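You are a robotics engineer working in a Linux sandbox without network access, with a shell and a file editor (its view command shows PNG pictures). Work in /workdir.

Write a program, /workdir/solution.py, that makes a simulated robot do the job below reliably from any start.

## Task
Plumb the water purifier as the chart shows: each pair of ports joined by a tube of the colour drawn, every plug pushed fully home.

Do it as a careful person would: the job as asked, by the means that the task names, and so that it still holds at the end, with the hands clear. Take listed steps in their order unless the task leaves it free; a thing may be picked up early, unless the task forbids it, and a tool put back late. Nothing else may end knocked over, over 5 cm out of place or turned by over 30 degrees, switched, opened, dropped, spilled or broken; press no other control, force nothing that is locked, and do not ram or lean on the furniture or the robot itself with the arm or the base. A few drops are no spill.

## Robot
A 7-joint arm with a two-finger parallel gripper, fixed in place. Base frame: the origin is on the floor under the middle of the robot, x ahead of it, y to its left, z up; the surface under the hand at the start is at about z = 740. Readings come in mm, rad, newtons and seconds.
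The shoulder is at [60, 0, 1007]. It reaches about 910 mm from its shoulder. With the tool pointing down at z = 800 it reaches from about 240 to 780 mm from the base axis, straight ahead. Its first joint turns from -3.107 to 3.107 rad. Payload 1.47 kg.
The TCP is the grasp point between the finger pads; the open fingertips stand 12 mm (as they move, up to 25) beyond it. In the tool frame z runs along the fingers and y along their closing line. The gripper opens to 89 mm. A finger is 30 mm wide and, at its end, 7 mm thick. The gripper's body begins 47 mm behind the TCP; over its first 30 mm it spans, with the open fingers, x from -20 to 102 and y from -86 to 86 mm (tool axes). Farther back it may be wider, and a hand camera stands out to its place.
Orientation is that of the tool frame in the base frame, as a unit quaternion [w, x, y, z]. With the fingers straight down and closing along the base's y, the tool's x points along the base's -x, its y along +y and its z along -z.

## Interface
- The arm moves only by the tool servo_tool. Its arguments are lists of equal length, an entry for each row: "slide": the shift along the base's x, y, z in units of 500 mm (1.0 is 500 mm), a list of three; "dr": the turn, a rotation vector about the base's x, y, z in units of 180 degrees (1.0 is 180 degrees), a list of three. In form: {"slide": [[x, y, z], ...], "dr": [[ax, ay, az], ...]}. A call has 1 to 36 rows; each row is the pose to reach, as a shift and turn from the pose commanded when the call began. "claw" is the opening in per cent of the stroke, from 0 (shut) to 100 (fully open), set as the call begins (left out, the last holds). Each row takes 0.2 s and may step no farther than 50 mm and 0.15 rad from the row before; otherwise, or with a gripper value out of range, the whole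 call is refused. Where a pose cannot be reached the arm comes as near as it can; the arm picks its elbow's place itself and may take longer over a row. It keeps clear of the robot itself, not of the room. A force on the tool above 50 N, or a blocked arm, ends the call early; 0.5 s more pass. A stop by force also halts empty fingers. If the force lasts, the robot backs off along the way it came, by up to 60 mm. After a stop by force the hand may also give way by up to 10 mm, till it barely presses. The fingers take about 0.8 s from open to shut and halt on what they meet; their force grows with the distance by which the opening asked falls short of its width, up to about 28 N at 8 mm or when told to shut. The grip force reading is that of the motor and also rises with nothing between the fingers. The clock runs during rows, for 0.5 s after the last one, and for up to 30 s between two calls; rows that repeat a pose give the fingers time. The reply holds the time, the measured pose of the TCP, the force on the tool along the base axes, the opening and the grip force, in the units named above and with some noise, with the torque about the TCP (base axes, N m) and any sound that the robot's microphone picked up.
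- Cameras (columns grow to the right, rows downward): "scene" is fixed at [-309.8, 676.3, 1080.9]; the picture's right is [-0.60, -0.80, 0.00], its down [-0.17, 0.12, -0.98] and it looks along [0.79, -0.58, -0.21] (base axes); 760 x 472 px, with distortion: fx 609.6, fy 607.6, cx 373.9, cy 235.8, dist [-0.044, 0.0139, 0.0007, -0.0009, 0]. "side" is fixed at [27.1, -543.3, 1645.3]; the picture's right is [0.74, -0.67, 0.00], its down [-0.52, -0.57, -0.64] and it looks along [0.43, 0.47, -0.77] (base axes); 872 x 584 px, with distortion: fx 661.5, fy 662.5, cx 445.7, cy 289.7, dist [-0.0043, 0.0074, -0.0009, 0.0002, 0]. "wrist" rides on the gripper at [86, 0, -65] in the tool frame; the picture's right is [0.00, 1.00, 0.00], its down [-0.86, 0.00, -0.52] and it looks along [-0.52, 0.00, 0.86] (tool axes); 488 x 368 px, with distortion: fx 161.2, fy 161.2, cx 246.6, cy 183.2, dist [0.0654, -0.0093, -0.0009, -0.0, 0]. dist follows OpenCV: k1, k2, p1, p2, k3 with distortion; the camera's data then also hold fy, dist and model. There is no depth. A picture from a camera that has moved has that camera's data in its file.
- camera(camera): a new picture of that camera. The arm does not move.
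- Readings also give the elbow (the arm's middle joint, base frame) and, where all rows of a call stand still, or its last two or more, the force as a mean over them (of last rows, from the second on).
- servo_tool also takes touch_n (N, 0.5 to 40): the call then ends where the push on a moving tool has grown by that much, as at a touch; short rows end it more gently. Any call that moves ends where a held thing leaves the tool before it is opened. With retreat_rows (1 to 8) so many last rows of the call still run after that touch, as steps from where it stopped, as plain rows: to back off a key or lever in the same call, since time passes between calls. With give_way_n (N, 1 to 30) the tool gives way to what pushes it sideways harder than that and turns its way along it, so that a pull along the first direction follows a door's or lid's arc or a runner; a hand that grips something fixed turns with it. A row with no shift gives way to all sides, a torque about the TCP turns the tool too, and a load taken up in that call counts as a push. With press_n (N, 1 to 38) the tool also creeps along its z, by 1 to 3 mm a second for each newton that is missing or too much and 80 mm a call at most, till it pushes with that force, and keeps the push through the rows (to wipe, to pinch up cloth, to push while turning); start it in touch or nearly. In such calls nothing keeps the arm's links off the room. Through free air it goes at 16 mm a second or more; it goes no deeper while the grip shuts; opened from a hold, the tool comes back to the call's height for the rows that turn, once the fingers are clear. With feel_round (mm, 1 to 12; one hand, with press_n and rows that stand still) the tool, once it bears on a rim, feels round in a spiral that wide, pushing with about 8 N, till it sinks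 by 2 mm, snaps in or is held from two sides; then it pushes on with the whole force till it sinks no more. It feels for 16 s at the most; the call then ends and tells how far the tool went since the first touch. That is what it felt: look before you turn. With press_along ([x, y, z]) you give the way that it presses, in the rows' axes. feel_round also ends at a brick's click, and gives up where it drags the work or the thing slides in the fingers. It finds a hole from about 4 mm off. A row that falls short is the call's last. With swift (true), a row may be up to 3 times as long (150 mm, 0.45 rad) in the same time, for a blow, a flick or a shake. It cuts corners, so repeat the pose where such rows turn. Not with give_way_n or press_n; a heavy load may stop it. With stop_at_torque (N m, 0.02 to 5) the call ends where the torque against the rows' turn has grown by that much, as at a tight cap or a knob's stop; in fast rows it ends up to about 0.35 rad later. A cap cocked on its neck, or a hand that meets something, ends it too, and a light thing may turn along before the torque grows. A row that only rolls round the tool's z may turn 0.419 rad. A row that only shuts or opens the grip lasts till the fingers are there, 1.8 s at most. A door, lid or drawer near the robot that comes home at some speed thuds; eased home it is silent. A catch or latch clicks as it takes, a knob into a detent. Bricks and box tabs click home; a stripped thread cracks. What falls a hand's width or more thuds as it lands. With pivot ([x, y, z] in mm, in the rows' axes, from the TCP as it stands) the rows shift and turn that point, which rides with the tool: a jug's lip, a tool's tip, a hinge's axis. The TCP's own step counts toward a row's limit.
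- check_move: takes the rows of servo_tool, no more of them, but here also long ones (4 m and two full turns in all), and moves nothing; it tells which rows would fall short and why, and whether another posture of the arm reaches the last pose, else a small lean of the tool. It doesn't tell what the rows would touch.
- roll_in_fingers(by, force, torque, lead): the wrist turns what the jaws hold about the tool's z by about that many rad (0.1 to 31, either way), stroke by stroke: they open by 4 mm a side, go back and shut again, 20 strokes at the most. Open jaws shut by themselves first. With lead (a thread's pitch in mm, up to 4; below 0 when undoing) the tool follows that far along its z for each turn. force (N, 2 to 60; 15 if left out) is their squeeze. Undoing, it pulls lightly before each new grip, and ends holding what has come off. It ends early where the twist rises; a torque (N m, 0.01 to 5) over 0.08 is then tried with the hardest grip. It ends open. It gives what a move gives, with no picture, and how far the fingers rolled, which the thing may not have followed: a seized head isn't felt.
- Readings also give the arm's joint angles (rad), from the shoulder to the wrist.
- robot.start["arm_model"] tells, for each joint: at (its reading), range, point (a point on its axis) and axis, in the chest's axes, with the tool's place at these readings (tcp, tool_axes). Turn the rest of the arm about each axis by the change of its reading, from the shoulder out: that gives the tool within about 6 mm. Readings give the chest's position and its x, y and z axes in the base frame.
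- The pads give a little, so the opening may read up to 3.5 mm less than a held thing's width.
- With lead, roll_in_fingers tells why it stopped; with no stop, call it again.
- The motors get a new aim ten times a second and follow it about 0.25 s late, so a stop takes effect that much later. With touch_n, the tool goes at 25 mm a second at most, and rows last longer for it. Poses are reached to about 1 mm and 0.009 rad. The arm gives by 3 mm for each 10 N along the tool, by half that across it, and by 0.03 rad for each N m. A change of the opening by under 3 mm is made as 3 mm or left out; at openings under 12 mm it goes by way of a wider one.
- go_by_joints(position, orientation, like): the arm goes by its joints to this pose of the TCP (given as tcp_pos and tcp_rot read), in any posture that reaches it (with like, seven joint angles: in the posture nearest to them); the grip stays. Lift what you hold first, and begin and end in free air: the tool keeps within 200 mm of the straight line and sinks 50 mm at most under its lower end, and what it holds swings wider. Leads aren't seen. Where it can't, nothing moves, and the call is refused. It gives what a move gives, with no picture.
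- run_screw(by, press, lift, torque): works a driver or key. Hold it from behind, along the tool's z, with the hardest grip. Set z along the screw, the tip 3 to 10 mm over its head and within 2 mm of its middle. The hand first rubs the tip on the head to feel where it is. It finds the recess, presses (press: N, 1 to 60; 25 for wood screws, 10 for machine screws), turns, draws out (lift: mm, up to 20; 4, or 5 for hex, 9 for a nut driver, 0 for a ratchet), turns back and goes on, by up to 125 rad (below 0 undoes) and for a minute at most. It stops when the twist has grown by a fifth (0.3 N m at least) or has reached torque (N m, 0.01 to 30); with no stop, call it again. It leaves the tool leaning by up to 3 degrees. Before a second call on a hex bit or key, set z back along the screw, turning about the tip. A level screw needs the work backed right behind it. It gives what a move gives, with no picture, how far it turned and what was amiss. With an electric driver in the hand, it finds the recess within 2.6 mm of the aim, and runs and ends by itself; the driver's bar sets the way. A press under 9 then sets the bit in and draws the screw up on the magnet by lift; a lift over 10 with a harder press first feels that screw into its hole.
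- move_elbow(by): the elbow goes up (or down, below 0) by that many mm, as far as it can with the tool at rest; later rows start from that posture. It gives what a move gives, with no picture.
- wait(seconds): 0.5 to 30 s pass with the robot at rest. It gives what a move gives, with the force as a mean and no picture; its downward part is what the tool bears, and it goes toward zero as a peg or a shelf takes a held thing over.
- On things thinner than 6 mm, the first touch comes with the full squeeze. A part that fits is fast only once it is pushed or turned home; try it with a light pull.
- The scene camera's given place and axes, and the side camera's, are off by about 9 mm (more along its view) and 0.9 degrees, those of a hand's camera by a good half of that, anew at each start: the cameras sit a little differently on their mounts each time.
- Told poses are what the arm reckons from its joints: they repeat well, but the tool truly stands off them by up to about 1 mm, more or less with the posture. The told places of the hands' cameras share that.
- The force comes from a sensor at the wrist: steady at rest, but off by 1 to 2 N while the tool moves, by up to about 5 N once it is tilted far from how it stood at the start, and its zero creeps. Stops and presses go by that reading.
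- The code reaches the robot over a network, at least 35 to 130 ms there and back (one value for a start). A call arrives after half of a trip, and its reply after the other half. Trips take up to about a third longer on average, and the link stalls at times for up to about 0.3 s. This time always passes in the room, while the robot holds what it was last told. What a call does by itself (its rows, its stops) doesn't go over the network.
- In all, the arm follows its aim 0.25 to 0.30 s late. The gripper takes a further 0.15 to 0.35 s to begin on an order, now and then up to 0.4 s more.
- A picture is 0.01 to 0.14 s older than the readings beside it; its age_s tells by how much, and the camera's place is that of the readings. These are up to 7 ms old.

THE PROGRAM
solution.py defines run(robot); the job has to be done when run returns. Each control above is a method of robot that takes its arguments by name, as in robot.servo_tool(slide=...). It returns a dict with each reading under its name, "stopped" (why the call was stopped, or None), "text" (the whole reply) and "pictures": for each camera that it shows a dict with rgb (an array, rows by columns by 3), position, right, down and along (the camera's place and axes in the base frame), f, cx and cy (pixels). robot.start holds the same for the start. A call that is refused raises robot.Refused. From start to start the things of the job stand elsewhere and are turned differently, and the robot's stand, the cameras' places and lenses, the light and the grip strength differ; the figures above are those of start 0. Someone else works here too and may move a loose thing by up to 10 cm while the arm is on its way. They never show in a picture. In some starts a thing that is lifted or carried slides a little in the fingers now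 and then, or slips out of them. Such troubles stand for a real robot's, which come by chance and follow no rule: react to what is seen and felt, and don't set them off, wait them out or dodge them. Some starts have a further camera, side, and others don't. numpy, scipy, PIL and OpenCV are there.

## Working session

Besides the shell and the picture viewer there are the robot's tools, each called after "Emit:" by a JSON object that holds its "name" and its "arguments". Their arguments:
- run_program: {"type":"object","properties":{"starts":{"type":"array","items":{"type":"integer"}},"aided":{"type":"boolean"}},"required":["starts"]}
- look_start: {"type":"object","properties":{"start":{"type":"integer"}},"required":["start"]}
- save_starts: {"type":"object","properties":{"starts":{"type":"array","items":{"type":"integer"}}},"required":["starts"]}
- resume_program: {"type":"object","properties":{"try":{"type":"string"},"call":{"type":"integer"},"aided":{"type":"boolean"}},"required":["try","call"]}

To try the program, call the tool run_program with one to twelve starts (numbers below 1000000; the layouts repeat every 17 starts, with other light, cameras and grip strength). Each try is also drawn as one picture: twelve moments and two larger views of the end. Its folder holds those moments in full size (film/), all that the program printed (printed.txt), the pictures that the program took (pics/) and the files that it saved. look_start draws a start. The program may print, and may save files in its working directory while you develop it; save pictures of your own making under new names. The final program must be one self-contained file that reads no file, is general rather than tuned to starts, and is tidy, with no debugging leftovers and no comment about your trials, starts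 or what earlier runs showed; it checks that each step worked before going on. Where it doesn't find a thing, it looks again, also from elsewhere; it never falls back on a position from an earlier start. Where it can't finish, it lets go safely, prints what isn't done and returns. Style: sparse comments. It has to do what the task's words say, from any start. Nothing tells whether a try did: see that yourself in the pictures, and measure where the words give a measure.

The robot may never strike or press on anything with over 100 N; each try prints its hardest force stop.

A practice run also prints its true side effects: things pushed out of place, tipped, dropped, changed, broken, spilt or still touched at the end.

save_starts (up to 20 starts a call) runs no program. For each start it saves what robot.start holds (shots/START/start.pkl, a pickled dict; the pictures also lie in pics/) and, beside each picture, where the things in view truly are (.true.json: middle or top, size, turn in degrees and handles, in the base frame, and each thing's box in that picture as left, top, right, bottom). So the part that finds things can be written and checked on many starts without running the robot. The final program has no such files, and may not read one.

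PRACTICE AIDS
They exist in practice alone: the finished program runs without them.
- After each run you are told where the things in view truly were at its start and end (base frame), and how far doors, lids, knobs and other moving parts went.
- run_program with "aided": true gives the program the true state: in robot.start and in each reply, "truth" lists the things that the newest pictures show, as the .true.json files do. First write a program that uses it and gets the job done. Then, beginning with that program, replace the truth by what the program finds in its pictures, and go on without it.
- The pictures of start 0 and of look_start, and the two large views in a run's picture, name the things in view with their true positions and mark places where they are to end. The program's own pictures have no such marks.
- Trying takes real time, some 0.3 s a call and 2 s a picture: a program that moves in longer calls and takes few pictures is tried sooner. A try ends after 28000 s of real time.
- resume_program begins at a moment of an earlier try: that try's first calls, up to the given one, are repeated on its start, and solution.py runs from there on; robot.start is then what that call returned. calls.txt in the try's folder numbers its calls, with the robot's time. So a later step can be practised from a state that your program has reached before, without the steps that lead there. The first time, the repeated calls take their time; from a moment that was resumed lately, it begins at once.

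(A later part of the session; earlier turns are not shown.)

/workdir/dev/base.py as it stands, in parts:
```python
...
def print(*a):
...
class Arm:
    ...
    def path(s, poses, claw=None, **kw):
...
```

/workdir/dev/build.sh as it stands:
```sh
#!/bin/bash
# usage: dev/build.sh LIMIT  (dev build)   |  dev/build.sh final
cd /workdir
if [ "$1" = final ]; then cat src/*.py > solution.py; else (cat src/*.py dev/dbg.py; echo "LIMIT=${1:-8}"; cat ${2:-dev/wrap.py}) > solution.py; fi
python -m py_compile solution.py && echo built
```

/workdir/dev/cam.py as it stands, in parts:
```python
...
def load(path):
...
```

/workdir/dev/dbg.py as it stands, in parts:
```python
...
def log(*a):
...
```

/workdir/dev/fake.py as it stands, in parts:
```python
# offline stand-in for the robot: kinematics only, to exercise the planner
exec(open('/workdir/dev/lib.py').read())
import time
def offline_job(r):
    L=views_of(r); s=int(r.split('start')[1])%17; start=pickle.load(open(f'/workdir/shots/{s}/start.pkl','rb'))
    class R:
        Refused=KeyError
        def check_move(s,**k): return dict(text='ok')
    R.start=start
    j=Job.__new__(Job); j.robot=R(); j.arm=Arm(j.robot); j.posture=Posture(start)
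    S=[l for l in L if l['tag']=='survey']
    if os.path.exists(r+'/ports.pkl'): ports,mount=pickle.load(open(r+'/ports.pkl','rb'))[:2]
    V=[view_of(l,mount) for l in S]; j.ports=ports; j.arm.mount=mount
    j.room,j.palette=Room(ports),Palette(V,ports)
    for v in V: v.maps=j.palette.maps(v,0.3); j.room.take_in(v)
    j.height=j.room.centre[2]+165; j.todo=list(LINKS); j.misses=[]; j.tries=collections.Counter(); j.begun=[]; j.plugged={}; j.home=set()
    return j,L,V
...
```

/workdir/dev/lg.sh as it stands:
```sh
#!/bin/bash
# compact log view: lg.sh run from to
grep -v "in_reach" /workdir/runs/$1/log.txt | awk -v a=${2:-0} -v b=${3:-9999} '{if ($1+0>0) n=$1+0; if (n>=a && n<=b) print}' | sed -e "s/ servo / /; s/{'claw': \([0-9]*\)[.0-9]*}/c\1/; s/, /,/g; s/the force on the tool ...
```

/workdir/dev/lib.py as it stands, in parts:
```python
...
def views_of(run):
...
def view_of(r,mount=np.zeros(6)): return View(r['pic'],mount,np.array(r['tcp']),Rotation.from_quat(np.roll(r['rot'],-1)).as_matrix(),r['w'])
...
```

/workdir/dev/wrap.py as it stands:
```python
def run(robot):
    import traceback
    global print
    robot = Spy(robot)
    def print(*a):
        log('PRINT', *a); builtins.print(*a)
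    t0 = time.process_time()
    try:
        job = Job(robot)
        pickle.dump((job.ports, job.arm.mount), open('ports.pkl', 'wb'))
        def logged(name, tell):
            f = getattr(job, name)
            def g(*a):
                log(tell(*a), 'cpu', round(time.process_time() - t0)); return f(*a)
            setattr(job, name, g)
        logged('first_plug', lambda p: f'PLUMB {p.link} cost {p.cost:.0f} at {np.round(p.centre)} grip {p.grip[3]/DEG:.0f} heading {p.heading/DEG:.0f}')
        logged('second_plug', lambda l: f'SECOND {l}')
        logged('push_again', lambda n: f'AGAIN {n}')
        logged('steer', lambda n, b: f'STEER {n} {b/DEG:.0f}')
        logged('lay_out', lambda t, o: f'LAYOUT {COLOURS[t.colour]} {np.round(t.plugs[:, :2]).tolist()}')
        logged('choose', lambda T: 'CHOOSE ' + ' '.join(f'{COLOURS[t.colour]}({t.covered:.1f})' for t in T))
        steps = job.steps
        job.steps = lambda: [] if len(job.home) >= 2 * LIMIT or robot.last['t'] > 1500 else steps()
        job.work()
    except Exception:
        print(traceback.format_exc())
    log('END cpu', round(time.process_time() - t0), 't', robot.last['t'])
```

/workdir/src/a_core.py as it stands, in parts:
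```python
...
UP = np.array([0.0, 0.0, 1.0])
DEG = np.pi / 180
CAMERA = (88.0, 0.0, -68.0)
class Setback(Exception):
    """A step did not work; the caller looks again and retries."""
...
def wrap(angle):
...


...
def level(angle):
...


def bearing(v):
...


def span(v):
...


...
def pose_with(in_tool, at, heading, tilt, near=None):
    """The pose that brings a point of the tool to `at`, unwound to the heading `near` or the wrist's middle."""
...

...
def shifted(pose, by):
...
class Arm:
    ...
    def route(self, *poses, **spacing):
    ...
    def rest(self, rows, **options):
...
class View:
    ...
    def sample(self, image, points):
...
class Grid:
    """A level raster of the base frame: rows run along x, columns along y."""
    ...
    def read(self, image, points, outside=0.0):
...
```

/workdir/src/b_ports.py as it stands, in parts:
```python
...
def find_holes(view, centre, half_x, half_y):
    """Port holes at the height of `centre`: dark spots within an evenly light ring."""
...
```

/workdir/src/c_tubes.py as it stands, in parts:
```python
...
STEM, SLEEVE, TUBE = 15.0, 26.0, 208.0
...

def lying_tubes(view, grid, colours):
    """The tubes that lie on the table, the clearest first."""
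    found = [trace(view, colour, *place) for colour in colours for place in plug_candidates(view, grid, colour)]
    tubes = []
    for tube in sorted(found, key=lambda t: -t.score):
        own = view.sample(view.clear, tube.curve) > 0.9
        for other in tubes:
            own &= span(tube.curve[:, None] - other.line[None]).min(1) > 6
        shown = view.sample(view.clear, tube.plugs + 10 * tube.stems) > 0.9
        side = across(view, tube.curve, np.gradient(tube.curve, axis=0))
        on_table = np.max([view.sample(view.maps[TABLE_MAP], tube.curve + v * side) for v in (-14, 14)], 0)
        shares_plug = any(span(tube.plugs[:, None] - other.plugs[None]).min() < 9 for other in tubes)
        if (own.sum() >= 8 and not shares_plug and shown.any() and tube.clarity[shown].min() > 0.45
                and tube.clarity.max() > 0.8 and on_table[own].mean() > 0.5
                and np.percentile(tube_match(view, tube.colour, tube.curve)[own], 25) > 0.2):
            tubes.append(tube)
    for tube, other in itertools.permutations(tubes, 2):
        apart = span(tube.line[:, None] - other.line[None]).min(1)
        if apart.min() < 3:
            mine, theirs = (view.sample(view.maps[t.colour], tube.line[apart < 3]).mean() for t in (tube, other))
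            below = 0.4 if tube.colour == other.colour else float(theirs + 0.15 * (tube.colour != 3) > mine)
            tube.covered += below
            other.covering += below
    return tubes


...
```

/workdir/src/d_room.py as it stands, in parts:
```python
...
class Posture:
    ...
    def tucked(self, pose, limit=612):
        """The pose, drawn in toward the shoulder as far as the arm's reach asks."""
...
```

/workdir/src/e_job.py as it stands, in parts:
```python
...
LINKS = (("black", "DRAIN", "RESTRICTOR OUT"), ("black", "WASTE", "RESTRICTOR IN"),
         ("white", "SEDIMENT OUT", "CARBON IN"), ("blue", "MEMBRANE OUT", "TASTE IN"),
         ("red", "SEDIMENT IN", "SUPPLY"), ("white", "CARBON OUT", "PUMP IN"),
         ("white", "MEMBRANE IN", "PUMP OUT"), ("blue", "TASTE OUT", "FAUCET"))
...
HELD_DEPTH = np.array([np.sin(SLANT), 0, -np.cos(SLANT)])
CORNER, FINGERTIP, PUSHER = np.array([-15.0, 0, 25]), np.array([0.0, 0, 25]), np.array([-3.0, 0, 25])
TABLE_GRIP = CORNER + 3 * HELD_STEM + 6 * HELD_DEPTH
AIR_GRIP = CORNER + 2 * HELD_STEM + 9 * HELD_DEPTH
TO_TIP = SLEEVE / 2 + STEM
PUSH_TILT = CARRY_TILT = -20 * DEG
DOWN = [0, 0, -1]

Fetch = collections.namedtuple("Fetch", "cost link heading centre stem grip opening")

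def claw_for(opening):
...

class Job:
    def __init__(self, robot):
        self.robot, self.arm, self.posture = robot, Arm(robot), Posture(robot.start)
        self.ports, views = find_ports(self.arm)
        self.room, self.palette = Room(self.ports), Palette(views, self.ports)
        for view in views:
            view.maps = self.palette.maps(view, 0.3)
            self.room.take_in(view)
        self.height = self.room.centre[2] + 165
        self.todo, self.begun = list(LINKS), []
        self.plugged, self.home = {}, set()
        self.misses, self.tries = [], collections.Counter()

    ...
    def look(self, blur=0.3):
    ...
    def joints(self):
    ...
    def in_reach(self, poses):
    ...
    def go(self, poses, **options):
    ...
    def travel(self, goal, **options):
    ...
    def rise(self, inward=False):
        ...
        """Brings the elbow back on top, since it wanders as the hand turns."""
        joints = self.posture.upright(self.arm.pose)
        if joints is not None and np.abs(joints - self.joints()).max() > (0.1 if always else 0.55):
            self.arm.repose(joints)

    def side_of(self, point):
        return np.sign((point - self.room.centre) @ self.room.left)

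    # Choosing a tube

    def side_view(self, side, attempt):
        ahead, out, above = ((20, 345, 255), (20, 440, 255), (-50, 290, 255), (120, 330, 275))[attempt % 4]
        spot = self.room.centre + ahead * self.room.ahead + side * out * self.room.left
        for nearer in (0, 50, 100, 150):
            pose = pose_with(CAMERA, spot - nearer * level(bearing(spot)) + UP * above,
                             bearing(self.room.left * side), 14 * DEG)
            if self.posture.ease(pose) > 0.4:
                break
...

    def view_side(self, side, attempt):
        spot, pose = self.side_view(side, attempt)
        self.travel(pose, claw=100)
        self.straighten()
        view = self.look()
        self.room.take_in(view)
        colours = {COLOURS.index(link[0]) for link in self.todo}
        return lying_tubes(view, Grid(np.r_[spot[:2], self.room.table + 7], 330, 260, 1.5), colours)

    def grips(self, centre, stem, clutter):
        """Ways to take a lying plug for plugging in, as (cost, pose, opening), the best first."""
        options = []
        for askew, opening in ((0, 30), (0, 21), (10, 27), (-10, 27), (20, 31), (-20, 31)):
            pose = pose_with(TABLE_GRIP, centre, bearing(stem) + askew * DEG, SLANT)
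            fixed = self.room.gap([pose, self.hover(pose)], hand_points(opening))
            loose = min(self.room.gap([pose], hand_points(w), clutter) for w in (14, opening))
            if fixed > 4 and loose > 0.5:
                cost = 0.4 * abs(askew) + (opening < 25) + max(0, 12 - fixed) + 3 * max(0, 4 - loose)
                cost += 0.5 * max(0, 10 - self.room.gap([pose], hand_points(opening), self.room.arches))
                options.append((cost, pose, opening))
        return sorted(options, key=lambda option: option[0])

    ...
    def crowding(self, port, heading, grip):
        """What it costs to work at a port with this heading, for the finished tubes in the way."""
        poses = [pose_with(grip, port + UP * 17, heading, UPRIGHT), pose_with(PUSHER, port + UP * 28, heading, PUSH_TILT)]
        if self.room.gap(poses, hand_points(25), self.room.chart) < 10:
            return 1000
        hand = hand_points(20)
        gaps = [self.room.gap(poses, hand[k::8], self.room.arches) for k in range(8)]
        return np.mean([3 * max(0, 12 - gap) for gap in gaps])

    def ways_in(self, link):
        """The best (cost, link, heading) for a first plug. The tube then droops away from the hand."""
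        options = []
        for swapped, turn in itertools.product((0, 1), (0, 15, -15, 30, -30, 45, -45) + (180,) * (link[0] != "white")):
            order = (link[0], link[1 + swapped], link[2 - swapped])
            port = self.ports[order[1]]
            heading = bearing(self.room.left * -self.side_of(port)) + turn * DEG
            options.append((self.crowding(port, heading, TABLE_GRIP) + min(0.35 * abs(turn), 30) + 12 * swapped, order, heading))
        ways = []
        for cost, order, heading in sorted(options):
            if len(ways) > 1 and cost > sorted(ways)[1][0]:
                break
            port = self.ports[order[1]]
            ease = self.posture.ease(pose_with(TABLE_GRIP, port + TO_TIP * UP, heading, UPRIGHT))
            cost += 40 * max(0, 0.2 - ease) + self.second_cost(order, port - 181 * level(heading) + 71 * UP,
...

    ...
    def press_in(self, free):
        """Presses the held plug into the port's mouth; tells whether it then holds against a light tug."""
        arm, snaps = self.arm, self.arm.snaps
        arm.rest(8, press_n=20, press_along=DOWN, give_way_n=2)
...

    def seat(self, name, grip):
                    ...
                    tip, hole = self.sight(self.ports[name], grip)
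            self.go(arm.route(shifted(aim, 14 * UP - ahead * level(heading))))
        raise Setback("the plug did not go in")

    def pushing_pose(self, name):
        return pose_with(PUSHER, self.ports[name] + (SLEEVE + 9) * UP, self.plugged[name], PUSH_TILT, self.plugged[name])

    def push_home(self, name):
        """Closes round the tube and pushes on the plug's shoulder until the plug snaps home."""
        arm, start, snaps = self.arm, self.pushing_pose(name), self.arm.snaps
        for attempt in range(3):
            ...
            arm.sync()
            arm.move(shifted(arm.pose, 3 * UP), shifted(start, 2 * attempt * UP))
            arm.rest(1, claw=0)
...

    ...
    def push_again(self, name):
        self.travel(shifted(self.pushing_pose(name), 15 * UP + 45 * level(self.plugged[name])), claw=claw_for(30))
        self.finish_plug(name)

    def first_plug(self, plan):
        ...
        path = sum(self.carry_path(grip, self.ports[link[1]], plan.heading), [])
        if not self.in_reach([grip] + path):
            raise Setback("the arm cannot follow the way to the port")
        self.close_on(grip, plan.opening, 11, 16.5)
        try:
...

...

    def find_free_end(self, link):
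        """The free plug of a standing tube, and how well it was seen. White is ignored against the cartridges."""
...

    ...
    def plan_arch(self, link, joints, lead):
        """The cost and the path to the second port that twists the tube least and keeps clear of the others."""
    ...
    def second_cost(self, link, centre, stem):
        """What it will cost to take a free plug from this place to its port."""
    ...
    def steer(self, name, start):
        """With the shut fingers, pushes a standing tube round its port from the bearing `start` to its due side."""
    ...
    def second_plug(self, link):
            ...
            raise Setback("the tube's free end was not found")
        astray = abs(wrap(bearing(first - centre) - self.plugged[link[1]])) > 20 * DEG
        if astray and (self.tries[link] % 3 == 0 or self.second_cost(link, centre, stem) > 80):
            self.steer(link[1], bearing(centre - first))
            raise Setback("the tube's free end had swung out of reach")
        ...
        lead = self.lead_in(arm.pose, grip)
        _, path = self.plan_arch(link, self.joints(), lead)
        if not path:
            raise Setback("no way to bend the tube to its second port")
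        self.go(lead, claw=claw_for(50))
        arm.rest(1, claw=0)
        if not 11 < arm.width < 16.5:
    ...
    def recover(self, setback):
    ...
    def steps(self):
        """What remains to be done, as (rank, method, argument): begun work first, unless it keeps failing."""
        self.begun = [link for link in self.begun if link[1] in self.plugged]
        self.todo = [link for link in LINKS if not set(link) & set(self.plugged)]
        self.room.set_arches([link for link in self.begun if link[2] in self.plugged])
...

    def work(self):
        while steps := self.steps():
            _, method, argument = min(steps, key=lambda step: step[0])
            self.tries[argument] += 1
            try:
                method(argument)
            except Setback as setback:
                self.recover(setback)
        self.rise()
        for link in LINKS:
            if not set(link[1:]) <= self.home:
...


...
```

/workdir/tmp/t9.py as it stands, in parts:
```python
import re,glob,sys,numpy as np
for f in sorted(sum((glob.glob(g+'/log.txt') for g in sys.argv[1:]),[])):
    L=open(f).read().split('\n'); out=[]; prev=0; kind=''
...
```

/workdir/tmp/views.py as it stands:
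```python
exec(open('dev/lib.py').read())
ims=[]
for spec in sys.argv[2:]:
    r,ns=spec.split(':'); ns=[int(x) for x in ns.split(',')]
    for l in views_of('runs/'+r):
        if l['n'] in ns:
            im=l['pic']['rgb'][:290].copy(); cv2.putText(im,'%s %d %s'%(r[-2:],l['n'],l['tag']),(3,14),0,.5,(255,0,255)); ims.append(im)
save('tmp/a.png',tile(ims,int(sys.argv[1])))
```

```bash
cd /workdir && cp -r src tmp/src_022 && python - <<'EOF'
e=open('src/e_job.py').read()
def rep(a,b):
    global e
    assert e.count(a)==1,(a,e.count(a)); e=e.replace(a,b)
rep('''        self.misses, self.tries = [], collections.Counter()''','''        self.misses, self.bad_headings, self.tries = [], [], collections.Counter()''')
rep('''        """What it costs to work at a port with this heading, for the finished tubes in the way."""''','''        """What it costs to work at a port with this heading, for the finished tubes in the way and for failures."""''')
rep('''        return np.mean([3 * max(0, 12 - gap) for gap in gaps])''','''        failures = sum(span(port - at) < 1 and abs(wrap(heading - bad)) < 20 * DEG for at, bad in self.bad_headings)
        return np.mean([3 * max(0, 12 - gap) for gap in gaps]) + 12 * failures''')
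rep('''        options = []
        for swapped, turn in itertools.product((0, 1), (0, 15, -15, 30, -30, 45, -45) + (180,) * (link[0] != "white")):
''','''        options, turns = [], (0, 15, -15, 30, -30, 45, -45) + (180,) * (link[0] in ("red", "blue"))
        for swapped, turn in itertools.product((0, 1), turns):
''')
rep('''min(0.35 * abs(turn), 30) + 12 * swapped''','''0.35 * abs(turn) + 12 * swapped''')
rep('''            self.go(arm.route(shifted(aim, 14 * UP - ahead * level(heading))))
        raise Setback''','''            self.go(arm.route(shifted(aim, 14 * UP - ahead * level(heading))))
        self.bad_headings.append((self.ports[name], heading))
        raise Setback''')
rep('''        if not self.in_reach([grip] + path):
            raise''','''        if not self.in_reach([grip] + path):
            self.bad_headings.append((self.ports[link[1]], plan.heading))
            raise''')
rep('''        astray = abs(wrap(bearing(first - centre) - self.plugged[link[1]])) > 20 * DEG
        if astray and (self.tries[link] % 3 == 0 or self.second_cost(link, centre, stem) > 80):
''','''        astray = abs(wrap(bearing(first - centre) - self.plugged[link[1]])) / DEG
        if astray > 110 or astray > 20 and (self.tries[link] % 3 == 0 or self.second_cost(link, centre, stem) > 80):
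''')
rep('''        _, path = self.plan_arch(link, self.joints(), lead)
        if not path:
            raise Setback("no way to bend the tube to its second port")
''','''        _, path = self.plan_arch(link, self.joints(), lead)
        if not path or not self.in_reach(lead + path):
            self.bad_headings += [(self.ports[link[2]], path[-1][3])] * 2 if path else []
            raise Setback("no way to bend the tube to its second port")
''')
rep('''        return lying_tubes(view, Grid(np.r_[spot[:2], self.room.table + 7], 330, 260, 1.5), colours)''',
'''        grid = Grid(np.r_[spot[:2], self.room.table + 7], 330, 260, 1.5)
        return lying_tubes(view, grid, colours) or (lying_tubes(view, grid, colours, whole=False) if attempt else [])''')
open('src/e_job.py','w').write(e)
e=open('src/c_tubes.py').read()
rep('''def lying_tubes(view, grid, colours):
    """The tubes that lie on the table, the clearest first."""''','''def lying_tubes(view, grid, colours, whole=True):
    """The tubes that lie on the table, whole or with one end, the clearest first."""''')
rep('''        shown = view.sample(view.clear, tube.plugs + 10 * tube.stems) > 0.9
''','''        shown = view.sample(view.clear, tube.plugs + 10 * tube.stems) > 0.9
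        if not whole:
            own[8:], shown[1] = False, False
''')
rep('''if (own.sum() >= 8 and''','''if (own.sum() >= 7 + whole and''')
open('src/c_tubes.py','w').write(e)
EOF
sed -i 's/j.misses=\[\];/j.misses=[]; j.bad_headings=[];/' dev/fake.py
cat > tmp/f1.py <<'EOF'
# false holes at plugged ports?
exec(open('dev/lib.py').read()); import re
for run in sorted(glob.glob('runs/02[12]_*')):
    L=views_of(run); ports,mount=pickle.load(open(run+'/ports.pkl','rb')); names=list(ports); P=np.array([ports[n] for n in names])
    done={}; cur=None
    for l in open(run+'/log.txt'):
        m=re.match(r"(PLUMB|SECOND) \('\w+', '([^']+)', '([^']+)'",l)
        if m: cur=m.group(2 if m.group(1)=='PLUMB' else 3)
        if l.startswith('AGAIN'): cur=l.split(' cpu')[0][6:]
        if 'snap' in l: done[cur]=int(l.split()[0])
    a=b=c=d=0; bad=[]
    for l in L:
        if l['tag'] not in('view_side','find_free_end'): continue
        v=view_of(l,mount); h=find_holes(v,P.mean(0),160,240)
        for n,p in ports.items():
            if span(p-v.place)>200 or v.sample(v.clear,p[None])[0]<.9: continue
            hit=len(h) and span(h-p).min()<2.5
            if done.get(n,9999)<l['n']:
                a+=1; b+=hit
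                if hit: bad.append((l['n'],n))
            else: c+=1; d+=hit
    print(run,'plugged',a,'false',b,'open',c,'seen',d,bad)
EOF
python tmp/f1.py
```

```text
runs/021_start55 plugged 40 false 0 open 38 seen 37 []
runs/021_start56 plugged 39 false 0 open 39 seen 37 []
runs/021_start60 plugged 41 false 0 open 37 seen 34 []
runs/021_start63 plugged 41 false 0 open 41 seen 37 []
runs/022_start53 plugged 44 false 0 open 36 seen 35 []
runs/022_start57 plugged 45 false 0 open 36 seen 32 []
runs/022_start61 plugged 45 false 0 open 38 seen 32 []
runs/022_start62 plugged 39 false 0 open 39 seen 39 []
runs/022_start64 plugged 175 false 0 open 98 seen 93 []
runs/022_start65 plugged 39 false 0 open 39 seen 35 []
runs/022_start66 plugged 38 false 0 open 40 seen 36 []
runs/022_start67 plugged 41 false 0 open 37 seen 35 []
```

```bash
cd /workdir && python - <<'EOF'
e=open('src/e_job.py').read()
def rep(a,b):
    global e
    assert e.count(a)==1,(a,e.count(a)); e=e.replace(a,b)
rep('''        self.begun = [link for link in self.begun if link[1] in self.plugged]
''','''        self.begun = [link if link[1] in self.plugged else (link[0], link[2], link[1])
                      for link in self.begun if set(link) & set(self.plugged)]
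''')
rep('''    def work(self):
        while steps := self.steps():
            _, method, argument = min(steps, key=lambda step: step[0])
            self.tries[argument] += 1
            try:
                method(argument)
            except Setback as setback:
                self.recover(setback)
        self.rise()
''','''    def inspect(self, side):
        """Looks over one side's ports; one whose hole shows has lost its plug."""
        middle = self.room.centre + side * 160 * self.room.left
        self.travel(self.posture.tucked(pose_with(CAMERA, middle + 280 * UP, self.inward(middle) + np.pi, 14 * DEG)), claw=100)
        for hole in find_holes(self.arm.look(), middle, 160, 90):
            for name in [name for name in self.plugged if span(self.ports[name] - hole) < 2.5]:
                print("a plug has come out of", name)
                del self.plugged[name]
                self.home.discard(name)

    def attempt(self, method, argument):
        try:
            method(argument)
        except Setback as setback:
            self.recover(setback)

    def work(self):
        while self.steps():
            while steps := self.steps():
                _, method, argument = min(steps, key=lambda step: step[0])
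                self.tries[argument] += 1
                self.attempt(method, argument)
            for side in (1, -1):
                self.attempt(self.inspect, side)
        self.rise()
''')
rep('''    # Choosing a tube
''','''    def inward(self, point):
        return bearing(self.room.left * -self.side_of(point))

    # Choosing a tube
''')
rep('''            heading = bearing(self.room.left * -self.side_of(port)) + turn * DEG''','''            heading = self.inward(port) + turn * DEG''')
open('src/e_job.py','w').write(e)
EOF
(echo 'PUSHER=np.array([13.5,0,25]); PUSH_TILT=-30*DEG'; cat dev/wrap.py) > dev/wrap_push.py; dev/build.sh 3 dev/wrap_push.py
```

```text
built
```

Emit:
{"name": "run_program", "arguments": {"starts": [65,66,64,63], "aided": true}}

```text
start 65: the program ran to its end; ended at 309 s after 192 calls; force stops 0; side effects: none; picture: runs/023_start65/film.png
truly, at the start (base frame, mm): red tube middle [649.0, 310.0, 745.0]; red tube plug middle [525.0, 304.0, 747.0], turned -85.0 degrees; red tube plug middle [774.0, 307.0, 747.0], turned -94.0 degrees; white tube middle [504.0, -234.0, 745.0]; white tube plug middle [379.0, -234.0, 747.0], turned -90.0 degrees; white tube plug middle [628.0, -234.0, 747.0], turned -90.0 degrees; white tube middle [544.0, 337.0, 745.0]; white tube plug middle [420.0, 328.0, 747.0], turned -84.0 degrees; white tube plug middle [669.0, 338.0, 747.0], turned -91.0 degrees; white tube middle [653.0, 407.0, 747.0]; white tube plug middle [529.0, 398.0, 747.0], turned -85.0 degrees; white tube plug middle [777.0, 416.0, 747.0], turned -86.0 degrees; blue tube middle [609.0, -261.0, 745.0]; blue tube plug middle [486.0, -280.0, 747.0], turned -81.0 degrees; blue tube plug middle [732.0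, -241.0, 747.0], turned -81.0 degrees; blue tube middle [580.0, 405.0, 745.0]
truly, at the end (base frame, mm): red tube middle [649.0, 310.0, 745.0]; red tube plug middle [525.0, 304.0, 747.0], turned -85.0 degrees; red tube plug middle [774.0, 307.0, 747.0], turned -94.0 degrees; white tube middle [504.0, -234.0, 745.0]; white tube plug middle [379.0, -234.0, 747.0], turned -90.0 degrees; white tube plug middle [628.0, -234.0, 747.0], turned -90.0 degrees; white tube middle [544.0, 337.0, 745.0]; white tube plug middle [420.0, 328.0, 747.0], turned -84.0 degrees; white tube plug middle [669.0, 338.0, 747.0], turned -91.0 degrees; white tube middle [653.0, 407.0, 747.0]; white tube plug middle [529.0, 398.0, 747.0], turned -85.0 degrees; white tube plug middle [777.0, 416.0, 747.0], turned -86.0 degrees; blue tube middle [594.0, -76.0, 878.0]; blue tube plug middle [629.0, -65.0, 812.0], turned -173.0 degrees; blue tube plug middle [559.0, -70.0, 812.0], turned 7.0 degrees; blue tube middle [580.0, 405.0, 745.0]
not done: the white tube from SEDIMENT OUT to CARBON IN
not done: the red tube from SEDIMENT IN to SUPPLY
not done: the white tube from CARBON OUT to PUMP IN
not done: the white tube from MEMBRANE IN to PUMP OUT
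not done: the blue tube from TASTE OUT to FAUCET

start 66: the program ran to its end; ended at 311 s after 209 calls; force stops 1, the hardest at 50 N; side effects: none; picture: runs/023_start66/film.png
truly, at the start (base frame, mm): red tube middle [525.0, 320.0, 745.0]; red tube plug middle [401.0, 330.0, 747.0], turned -95.0 degrees; red tube plug middle [649.0, 309.0, 747.0], turned -95.0 degrees; white tube middle [469.0, -226.0, 745.0]; white tube plug middle [345.0, -222.0, 747.0], turned -92.0 degrees; white tube plug middle [594.0, -230.0, 747.0], turned -92.0 degrees; white tube middle [455.0, 347.0, 745.0]; white tube plug middle [331.0, 353.0, 747.0], turned -93.0 degrees; white tube plug middle [580.0, 341.0, 747.0], turned -93.0 degrees; white tube middle [598.0, 371.0, 745.0]; white tube plug middle [475.0, 386.0, 747.0], turned -97.0 degrees; white tube plug middle [722.0, 356.0, 747.0], turned -97.0 degrees; blue tube middle [641.0, -287.0, 745.0]; blue tube plug middle [518.0, -265.0, 747.0], turned -100.0 degrees; blue tube plug middle [763.0, -308.0, 747.0], turned -100.0 degrees; blue tube middle [529.0, 472.0, 745.0]
truly, at the end (base frame, mm): red tube middle [525.0, 320.0, 745.0]; red tube plug middle [401.0, 330.0, 747.0], turned -95.0 degrees; red tube plug middle [649.0, 309.0, 747.0], turned -95.0 degrees; white tube middle [469.0, -226.0, 745.0]; white tube plug middle [345.0, -222.0, 747.0], turned -92.0 degrees; white tube plug middle [594.0, -230.0, 747.0], turned -92.0 degrees; white tube middle [455.0, 347.0, 745.0]; white tube plug middle [331.0, 353.0, 747.0], turned -93.0 degrees; white tube plug middle [580.0, 341.0, 747.0], turned -93.0 degrees; white tube middle [598.0, 371.0, 745.0]; white tube plug middle [475.0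, 386.0, 747.0], turned -97.0 degrees; white tube plug middle [722.0, 356.0, 747.0], turned -97.0 degrees; blue tube middle [535.0, -99.0, 878.0]; blue tube plug middle [572.0, -94.0, 811.0], turned 167.0 degrees; blue tube plug middle [501.0, -91.0, 812.0], turned 0.0 degrees; blue tube middle [529.0, 472.0, 745.0]
not done: the white tube from SEDIMENT OUT to CARBON IN
not done: the red tube from SEDIMENT IN to SUPPLY
not done: the white tube from CARBON OUT to PUMP IN
not done: the white tube from MEMBRANE IN to PUMP OUT
not done: the blue tube from TASTE OUT to FAUCET

start 64: the program ran to its end; ended at 317 s after 201 calls; force stops 0; side effects: none; picture: runs/023_start64/film.png
truly, at the start (base frame, mm): red tube middle [459.0, 279.0, 745.0]; red tube plug middle [334.0, 281.0, 747.0], turned -91.0 degrees; red tube plug middle [583.0, 277.0, 747.0], turned -91.0 degrees; white tube middle [437.0, -279.0, 745.0]; white tube plug middle [313.0, -287.0, 747.0], turned -87.0 degrees; white tube plug middle [561.0, -272.0, 747.0], turned -87.0 degrees; white tube middle [351.0, 301.0, 745.0]; white tube plug middle [231.0, 271.0, 747.0], turned -76.0 degrees; white tube plug middle [472.0, 332.0, 747.0], turned -76.0 degrees; white tube middle [475.0, 389.0, 745.0]; white tube plug middle [351.0, 390.0, 747.0], turned -91.0 degrees; white tube plug middle [600.0, 393.0, 747.0], turned -87.0 degrees; blue tube middle [480.0, -335.0, 745.0]; blue tube plug middle [356.0, -350.0, 747.0], turned -81.0 degrees; blue tube plug middle [604.0, -330.0, 747.0], turned -90.0 degrees; blue tube middle [508.0, 422.0, 745.0]
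truly, at the end (base frame, mm): red tube middle [459.0, 279.0, 745.0]; red tube plug middle [334.0, 281.0, 747.0], turned -91.0 degrees; red tube plug middle [583.0, 277.0, 747.0], turned -91.0 degrees; white tube middle [437.0, -279.0, 745.0]; white tube plug middle [313.0, -287.0, 747.0], turned -87.0 degrees; white tube plug middle [561.0, -272.0, 747.0], turned -87.0 degrees; white tube middle [351.0, 301.0, 745.0]; white tube plug middle [231.0, 271.0, 747.0], turned -76.0 degrees; white tube plug middle [472.0, 332.0, 747.0], turned -76.0 degrees; white tube middle [475.0, 389.0, 745.0]; white tube plug middle [351.0, 390.0, 747.0], turned -91.0 degrees; white tube plug middle [600.0, 393.0, 747.0], turned -87.0 degrees; blue tube middle [447.0, -137.0, 878.0]; blue tube plug middle [483.0, -127.0, 812.0], turned -179.0 degrees; blue tube plug middle [412.0, -130.0, 812.0], turned 2.0 degrees; blue tube middle [508.0, 422.0, 745.0]
not done: the white tube from SEDIMENT OUT to CARBON IN
not done: the red tube from SEDIMENT IN to SUPPLY
not done: the white tube from CARBON OUT to PUMP IN
not done: the white tube from MEMBRANE IN to PUMP OUT
not done: the blue tube from TASTE OUT to FAUCET

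start 63: the program ran to its end; ended at 380 s after 223 calls; force stops 1, the hardest at 50 N; side effects: none; picture: runs/023_start63/film.png
truly, at the start (base frame, mm): red tube middle [535.0, 345.0, 745.0]; red tube plug middle [411.0, 346.0, 747.0], turned -90.0 degrees; red tube plug middle [660.0, 345.0, 747.0], turned -90.0 degrees; white tube middle [555.0, -323.0, 748.0]; white tube plug middle [565.0, -199.0, 747.0], turned -97.0 degrees; white tube plug middle [537.0, -446.0, 747.0], turned 163.0 degrees; white tube middle [578.0, 415.0, 745.0]; white tube plug middle [454.0, 401.0, 747.0], turned -83.0 degrees; white tube plug middle [702.0, 429.0, 747.0], turned -84.0 degrees; white tube middle [508.0, 426.0, 745.0]; white tube plug middle [384.0, 411.0, 747.0], turned -83.0 degrees; white tube plug middle [631.0, 441.0, 747.0], turned -83.0 degrees; blue tube middle [636.0, -313.0, 751.0]; blue tube plug middle [619.0, -436.0, 747.0], turned -9.0 degrees; blue tube plug middle [653.0, -190.0, 747.0], turned -7.0 degrees; blue tube middle [531.0, 554.0, 745.0]
truly, at the end (base frame, mm): red tube middle [535.0, 345.0, 745.0]; red tube plug middle [411.0, 346.0, 747.0], turned -90.0 degrees; red tube plug middle [660.0, 345.0, 747.0], turned -90.0 degrees; white tube middle [529.0, -191.0, 745.0]; white tube plug middle [405.0, -199.0, 747.0], turned -89.0 degrees; white tube plug middle [653.0, -183.0, 747.0], turned -84.0 degrees; white tube middle [530.0, 243.0, 879.0]; white tube plug middle [519.0, 275.0, 812.0], turned -153.0 degrees; white tube plug middle [541.0, 208.0, 812.0], turned -171.0 degrees; white tube middle [618.0, 247.0, 879.0]; white tube plug middle [623.0, 282.0, 812.0], turned -156.0 degrees; white tube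 plug middle [611.0, 213.0, 812.0], turned -172.0 degrees; blue tube middle [503.0, -442.0, 745.0]; blue tube plug middle [387.0, -489.0, 747.0], turned -67.0 degrees; blue tube plug middle [617.0, -394.0, 747.0], turned -68.0 degrees; blue tube middle [687.0, 254.0, 879.0]
not done: the black tube from DRAIN to RESTRICTOR OUT
not done: the black tube from WASTE to RESTRICTOR IN
not done: the white tube from SEDIMENT OUT to CARBON IN
not done: the blue tube from MEMBRANE OUT to TASTE IN
not done: the red tube from SEDIMENT IN to SUPPLY
```

```bash
cd /workdir; python tmp/t9.py 'runs/023_*'; W=130 dev/lg.sh 023_start66 | grep push_home | sed 's/q \[[^]]*\]//' | head -48; python tmp/views.py 4 $(for s in 63 64 65 66; do echo 023_start$s:$(grep "inspect pic" runs/023_start$s/log.txt | cut -d' ' -f1 | paste -sd,); done)
```

```text
023_start63 P 31 38 38 | S 38 38 38 | A  pushes 6
023_start64 P 20 38 38 | S 31 31 38 | A  pushes 5
023_start65 P 38 38 38 | S 31 38 38 | A  pushes 6
023_start66 P 31 38 38 | S 38 38 42 | A  pushes 6
37 push_home 1 c29 t 60.9 [357.1,-135.5,838.2] F [0.0,-0.3,0.1] w 25.6 
38 push_home 3  t 62.1 [360.6,-157.2,870.2] F [0.2,-0.1,0.4] w 25.6 
39 push_home 1 c0 t 63.2 [360.3,-157.2,869.9] F [-0.3,0.2,0.2] w 5.1 
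40 push_home 7 {press_n: 22,give_way_n: 1} t 65.2 [361.1,-156.3,866.9] F [-2.0,0.3,20.9] w 5.1 q [-0.54,-0.35,0.31,2.76,-0.67,0.7,
41 push_home 4 {press_n: 31,give_way_n: 1} t 66.6 [360.6,-155.6,865.0] F [-2.7,1.4,29.4] w 5.1 q [-0.54,-0.33,0.31,2.75,-0.67,0.72
42 push_home 6 {press_n: 38,give_way_n: 1} t 68.4 [359.6,-154.8,860.3] F [-3.9,0.3,38.6] w 5.8 q [-0.54,-0.32,0.32,2.76,-0.69,0.7,
43 push_home 5 {press_n: 3,give_way_n: 1} t 70.0 [356.5,-154.7,861.8] F [1.9,-0.2,5.4] w 5.1 q [-0.53,-0.34,0.3,2.77,-0.67,0.71,-1
66 push_home 1 c29 t 103.2 [441.4,-144.0,835.5] F [0.2,-0.1,-0.1] w 25.6 
67 push_home 3  t 104.4 [442.5,-160.3,870.2] F [0.3,0.2,0.0] w 25.6 
68 push_home 1 c0 t 105.6 [443.0,-160.2,870.3] F [-0.6,0.0,0.2] w 5.1 
69 push_home 7 {press_n: 22,give_way_n: 1} t 107.6 [444.0,-159.5,866.1] F [-1.6,-0.1,20.3] w 5.1 q [-0.07,-0.03,-0.1,2.45,-0.76,0.
70 push_home 4 {press_n: 31,give_way_n: 1} t 109.0 [443.3,-158.9,864.8] F [-2.5,-0.8,29.5] w 5.1 q [-0.07,-0.02,-0.1,2.45,-0.76,0.
71 push_home 6 {press_n: 38,give_way_n: 1} t 110.8 [442.4,-158.9,860.3] F [-1.7,-0.4,36.3] w 5.1 q [-0.07,-0.01,-0.1,2.45,-0.77,0.
72 push_home 5 {press_n: 3,give_way_n: 1} t 112.4 [439.8,-159.1,864.2] F [3.5,0.4,4.3] w 5.1 q [-0.07,-0.03,-0.1,2.45,-0.76,0.84,-
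91 push_home 1 c29 t 146.2 [499.1,-115.5,835.0] F [0.0,0.0,0.2] w 25.6 
92 push_home 3  t 147.4 [500.6,-134.9,871.1] F [0.2,-0.1,0.5] w 25.6 
93 push_home 1 c0 t 148.8 [501.0,-136.2,870.6] F [-1.1,-0.1,0.3] w 5.1 
94 push_home 7 {press_n: 22,give_way_n: 1} t 150.8 [501.3,-136.4,866.2] F [-2.1,-0.6,21.3] w 5.1 q [0.22,0.12,-0.34,2.28,-0.68,0.8
95 push_home 4 {press_n: 31,give_way_n: 1} t 152.2 [501.0,-135.9,860.8] F [-3.5,-0.1,28.4] w 5.1 q [0.22,0.13,-0.34,2.28,-0.68,0.8
96 push_home 5 {press_n: 3,give_way_n: 1} t 153.8 [498.6,-135.9,865.6] F [2.0,0.1,4.7] w 5.1 q [0.22,0.12,-0.33,2.28,-0.67,0.84,-1
120 push_home 1 c29 t 187.3 [585.4,-155.5,835.6] F [0.1,0.0,0.3] w 25.6 
121 push_home 3  t 188.5 [576.5,-165.3,870.1] F [0.0,0.1,0.0] w 25.6 
122 push_home 1 c0 t 189.9 [576.8,-165.9,870.7] F [0.1,-0.2,0.3] w 5.1 
123 push_home 7 {press_n: 22,give_way_n: 1} t 191.8 [578.9,-165.9,866.9] F [-0.8,0.1,21.7] w 5.1 q [-0.16,0.61,0.03,1.5,-0.42,1.4,
124 push_home 4 {press_n: 31,give_way_n: 1} t 193.2 [579.2,-165.4,866.6] F [-2.6,0.8,31.4] w 5.1 q [-0.16,0.61,0.03,1.51,-0.42,1.3
125 push_home 6 {press_n: 38,give_way_n: 1} t 195.0 [578.1,-165.3,865.1] F [-0.7,-0.6,34.2] w 5.1 q [-0.17,0.6,0.03,1.51,-0.42,1.3
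126 push_home 2  t 196.0 [578.0,-165.7,864.5] F [-2.3,-0.4,37.3] w 5.1 
127 push_home 2  t 197.0 [578.0,-165.7,864.5] F [-3.2,0.0,39.2] w 5.1 
128 push_home 2  t 198.0 [578.1,-165.8,864.3] F [-3.2,0.9,40.7] w 5.8 
129 push_home 2  t 199.0 [576.2,-166.4,860.5] F [-3.7,-0.6,36.9] w 5.1  heard: snap
130 push_home 5 {press_n: 3,give_way_n: 1} t 200.6 [574.0,-166.0,863.3] F [3.8,-1.3,5.0] w 5.1 q [-0.16,0.6,0.03,1.52,-0.42,1.39,-
168 push_home 1 c29 t 251.4 [502.1,-70.2,833.6] F [0.0,0.1,0.6] w 25.6 
169 push_home 3  t 252.6 [500.9,-90.1,870.6] F [0.0,0.0,0.1] w 25.6 
170 push_home 1 c0 t 254.0 [501.0,-90.6,871.8] F [0.0,-0.1,0.2] w 5.1 
171 push_home 7 {press_n: 22,give_way_n: 1} t 256.0 [502.7,-90.2,867.3] F [-1.0,0.0,20.8] w 5.1 q [-0.77,0.17,0.8,2.25,-0.8,0.99,-
172 push_home 4 {press_n: 31,give_way_n: 1} t 257.4 [503.1,-89.5,865.0] F [-2.4,-0.1,29.6] w 5.1 q [-0.76,0.18,0.8,2.24,-0.82,1.0,
173 push_home 6 {press_n: 38,give_way_n: 1} t 259.2 [502.3,-89.0,860.7] F [-0.2,-0.8,36.6] w 5.1 q [-0.75,0.19,0.79,2.24,-0.83,1.0
174 push_home 5 {press_n: 3,give_way_n: 1} t 260.8 [499.3,-89.2,865.9] F [3.7,0.2,4.4] w 5.1 q [-0.75,0.17,0.79,2.24,-0.79,1.01,-0
196 push_home 1 c29 t 293.8 [573.1,-75.8,836.7] F [-0.1,0.1,0.5] w 25.6 
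197 push_home 3  t 294.9 [572.5,-91.8,870.0] F [-0.2,0.1,0.0] w 25.6 
198 push_home 1 c0 t 296.1 [573.1,-92.6,870.1] F [-0.7,0.5,0.5] w 5.1 
199 push_home 7 {press_n: 22,give_way_n: 1} t 298.1 [573.4,-91.7,866.5] F [-2.1,0.5,19.2] w 5.1 q [-0.2,0.37,0.25,1.92,-0.7,1.09,-
200 push_home 4 {press_n: 31,give_way_n: 1} t 299.5 [573.4,-91.2,864.7] F [-2.6,0.3,28.4] w 5.1 q [-0.2,0.37,0.25,1.92,-0.69,1.09,
201 push_home 6 {press_n: 38,give_way_n: 1} t 300.6 [572.6,-91.6,862.8] F [-1.6,0.0,3.7] w 5.1 q [-0.2,0.38,0.24,1.9,-0.69,1.11,-0
202 push_home 5 {press_n: 3,give_way_n: 1} t 302.1 [572.6,-91.7,863.1] F [-0.7,-0.4,1.9] w 5.1 q [-0.2,0.38,0.24,1.91,-0.69,1.1,-0
```

View /workdir/tmp/a.png

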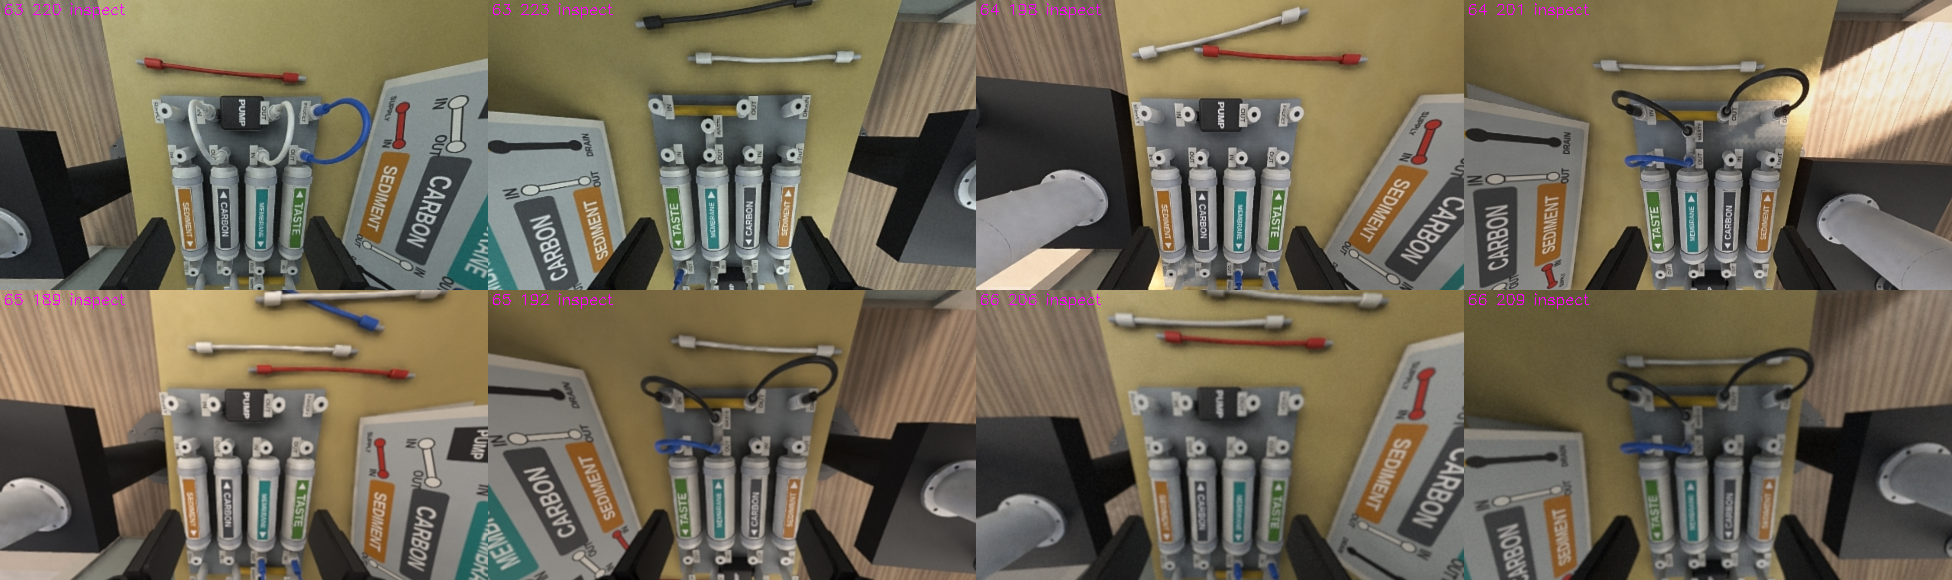

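```bash
cd /workdir && python - <<'EOF'
e=open('src/e_job.py').read()
def rep(a,b):
    global e
    assert e.count(a)==1,(a,e.count(a)); e=e.replace(a,b)
rep('''CORNER, FINGERTIP, PUSHER = np.array([-15.0, 0, 25]), np.array([0.0, 0, 25]), np.array([-3.0, 0, 25])''','''CORNER, FINGERTIP = np.array([-15.0, 0, 25]), np.array([0.0, 0, 25])''')
rep('''PUSH_TILT = CARRY_TILT = -20 * DEG
''','''CARRY_TILT = -20 * DEG
# The point of the fingers that bears on a plug's shoulder, and their tilt: flat, or with an edge.
PUSHES = (((-3, 0, 25), -20 * DEG), ((13.5, 0, 25), -30 * DEG))
''')
rep('''pose_with(PUSHER, port + UP * 28, heading, PUSH_TILT)]''','''pushing_pose(port - UP * 7, heading)]''')
rep('''    def pushing_pose(self, name):
        return pose_with(PUSHER, self.ports[name] + (SLEEVE + 9) * UP, self.plugged[name], PUSH_TILT, self.plugged[name])

''','')
rep('''class Job:''','''def pushing_pose(port, heading, attempt=0):
    point, tilt = PUSHES[attempt % 2]
    return pose_with(point, port + (SLEEVE + 9 + 1.5 * attempt) * UP, heading, tilt, heading)


class Job:''')
rep('''        arm, start, snaps = self.arm, self.pushing_pose(name), self.arm.snaps''','''        arm, snaps = self.arm, self.arm.snaps''')
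rep('''shifted(start, 2 * attempt * UP))''','''pushing_pose(self.ports[name], self.plugged[name], attempt))''')
rep('''        self.travel(shifted(self.pushing_pose(name), 15 * UP + 45 * level(self.plugged[name])), claw=claw_for(30))''',
'''        heading = self.plugged[name]
        self.travel(shifted(pushing_pose(self.ports[name], heading), 15 * UP + 45 * level(heading)), claw=claw_for(30))''')
open('src/e_job.py','w').write(e)
w=open('dev/wrap.py').read()
w=w.replace('''        steps = job.steps
''','''        import random
        rnd = random.Random(int(np.asarray(robot.start['pictures']['wrist']['rgb']).sum()))
        kinds = rnd.sample(['above', 'mid', 'carry', 'inward', 'seat1', 'seat2'], 4) + [None] * 4
        rnd.shuffle(kinds)
        if 'FAULTS' in globals(): kinds = FAULTS(rnd)
        fault = {frozenset(l[1:]): k for l, k in zip(LINKS, kinds)}
        log('FAULTS', kinds)
        def take(name, kind):
            for k in fault:
                if name in k and fault[k] == kind:
                    fault[k] = None; log('FAULT', kind, name); return True
        seat, go, second, first, cur = job.seat, job.go, job.second_plug, job.first_plug, {}
        def drop():
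            job.arm.rest(3, claw=claw_for(35)); job.arm.rest(1, claw=0); raise Setback('injected drop')
        def my_seat(name, grip):
            if take(name, 'seat1' if grip is TABLE_GRIP else 'seat2'): raise Setback('injected seat failure')
            if take(name, 'above' if grip is AIR_GRIP else 'board'): drop()
            return seat(name, grip)
        def my_go(poses, **o):
            caller = robot.sys._getframe(1).f_code.co_name
            if not o and len(poses) > 10 and job.arm.width > 11 and job.arm.width < 17:
                if caller == 'first_plug' and take(cur['n'], 'carry'):
                    go(poses[:int(len(poses) * rnd.uniform(.3, .55))]); drop()
                if caller == 'second_plug' and take(cur['n'], 'mid'):
                    go(poses[:int(len(poses) * rnd.uniform(.3, .7))]); drop()
            return go(poses, **o)
        def my_first(p):
            cur['n'] = p.link[1]; first(p)
            if take(p.link[1], 'inward'):
                h = job.plugged[p.link[1]]; job.plugged[p.link[1]] = h + np.pi + rnd.choice([-1, 1]) * rnd.uniform(.1, 1.2)
                try: job.steer(p.link[1], h + np.pi)
                finally: job.plugged[p.link[1]] = h
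        def my_second(l):
            cur['n'] = l[1]; second(l)
        job.seat, job.go, job.first_plug, job.second_plug = my_seat, my_go, my_first, my_second
        steps = job.steps
''').replace("> 1500","> 1900")
open('dev/wrap_fault.py','w').write(w)
EOF
dev/build.sh 8 dev/wrap_fault.py
```

```text
built
```

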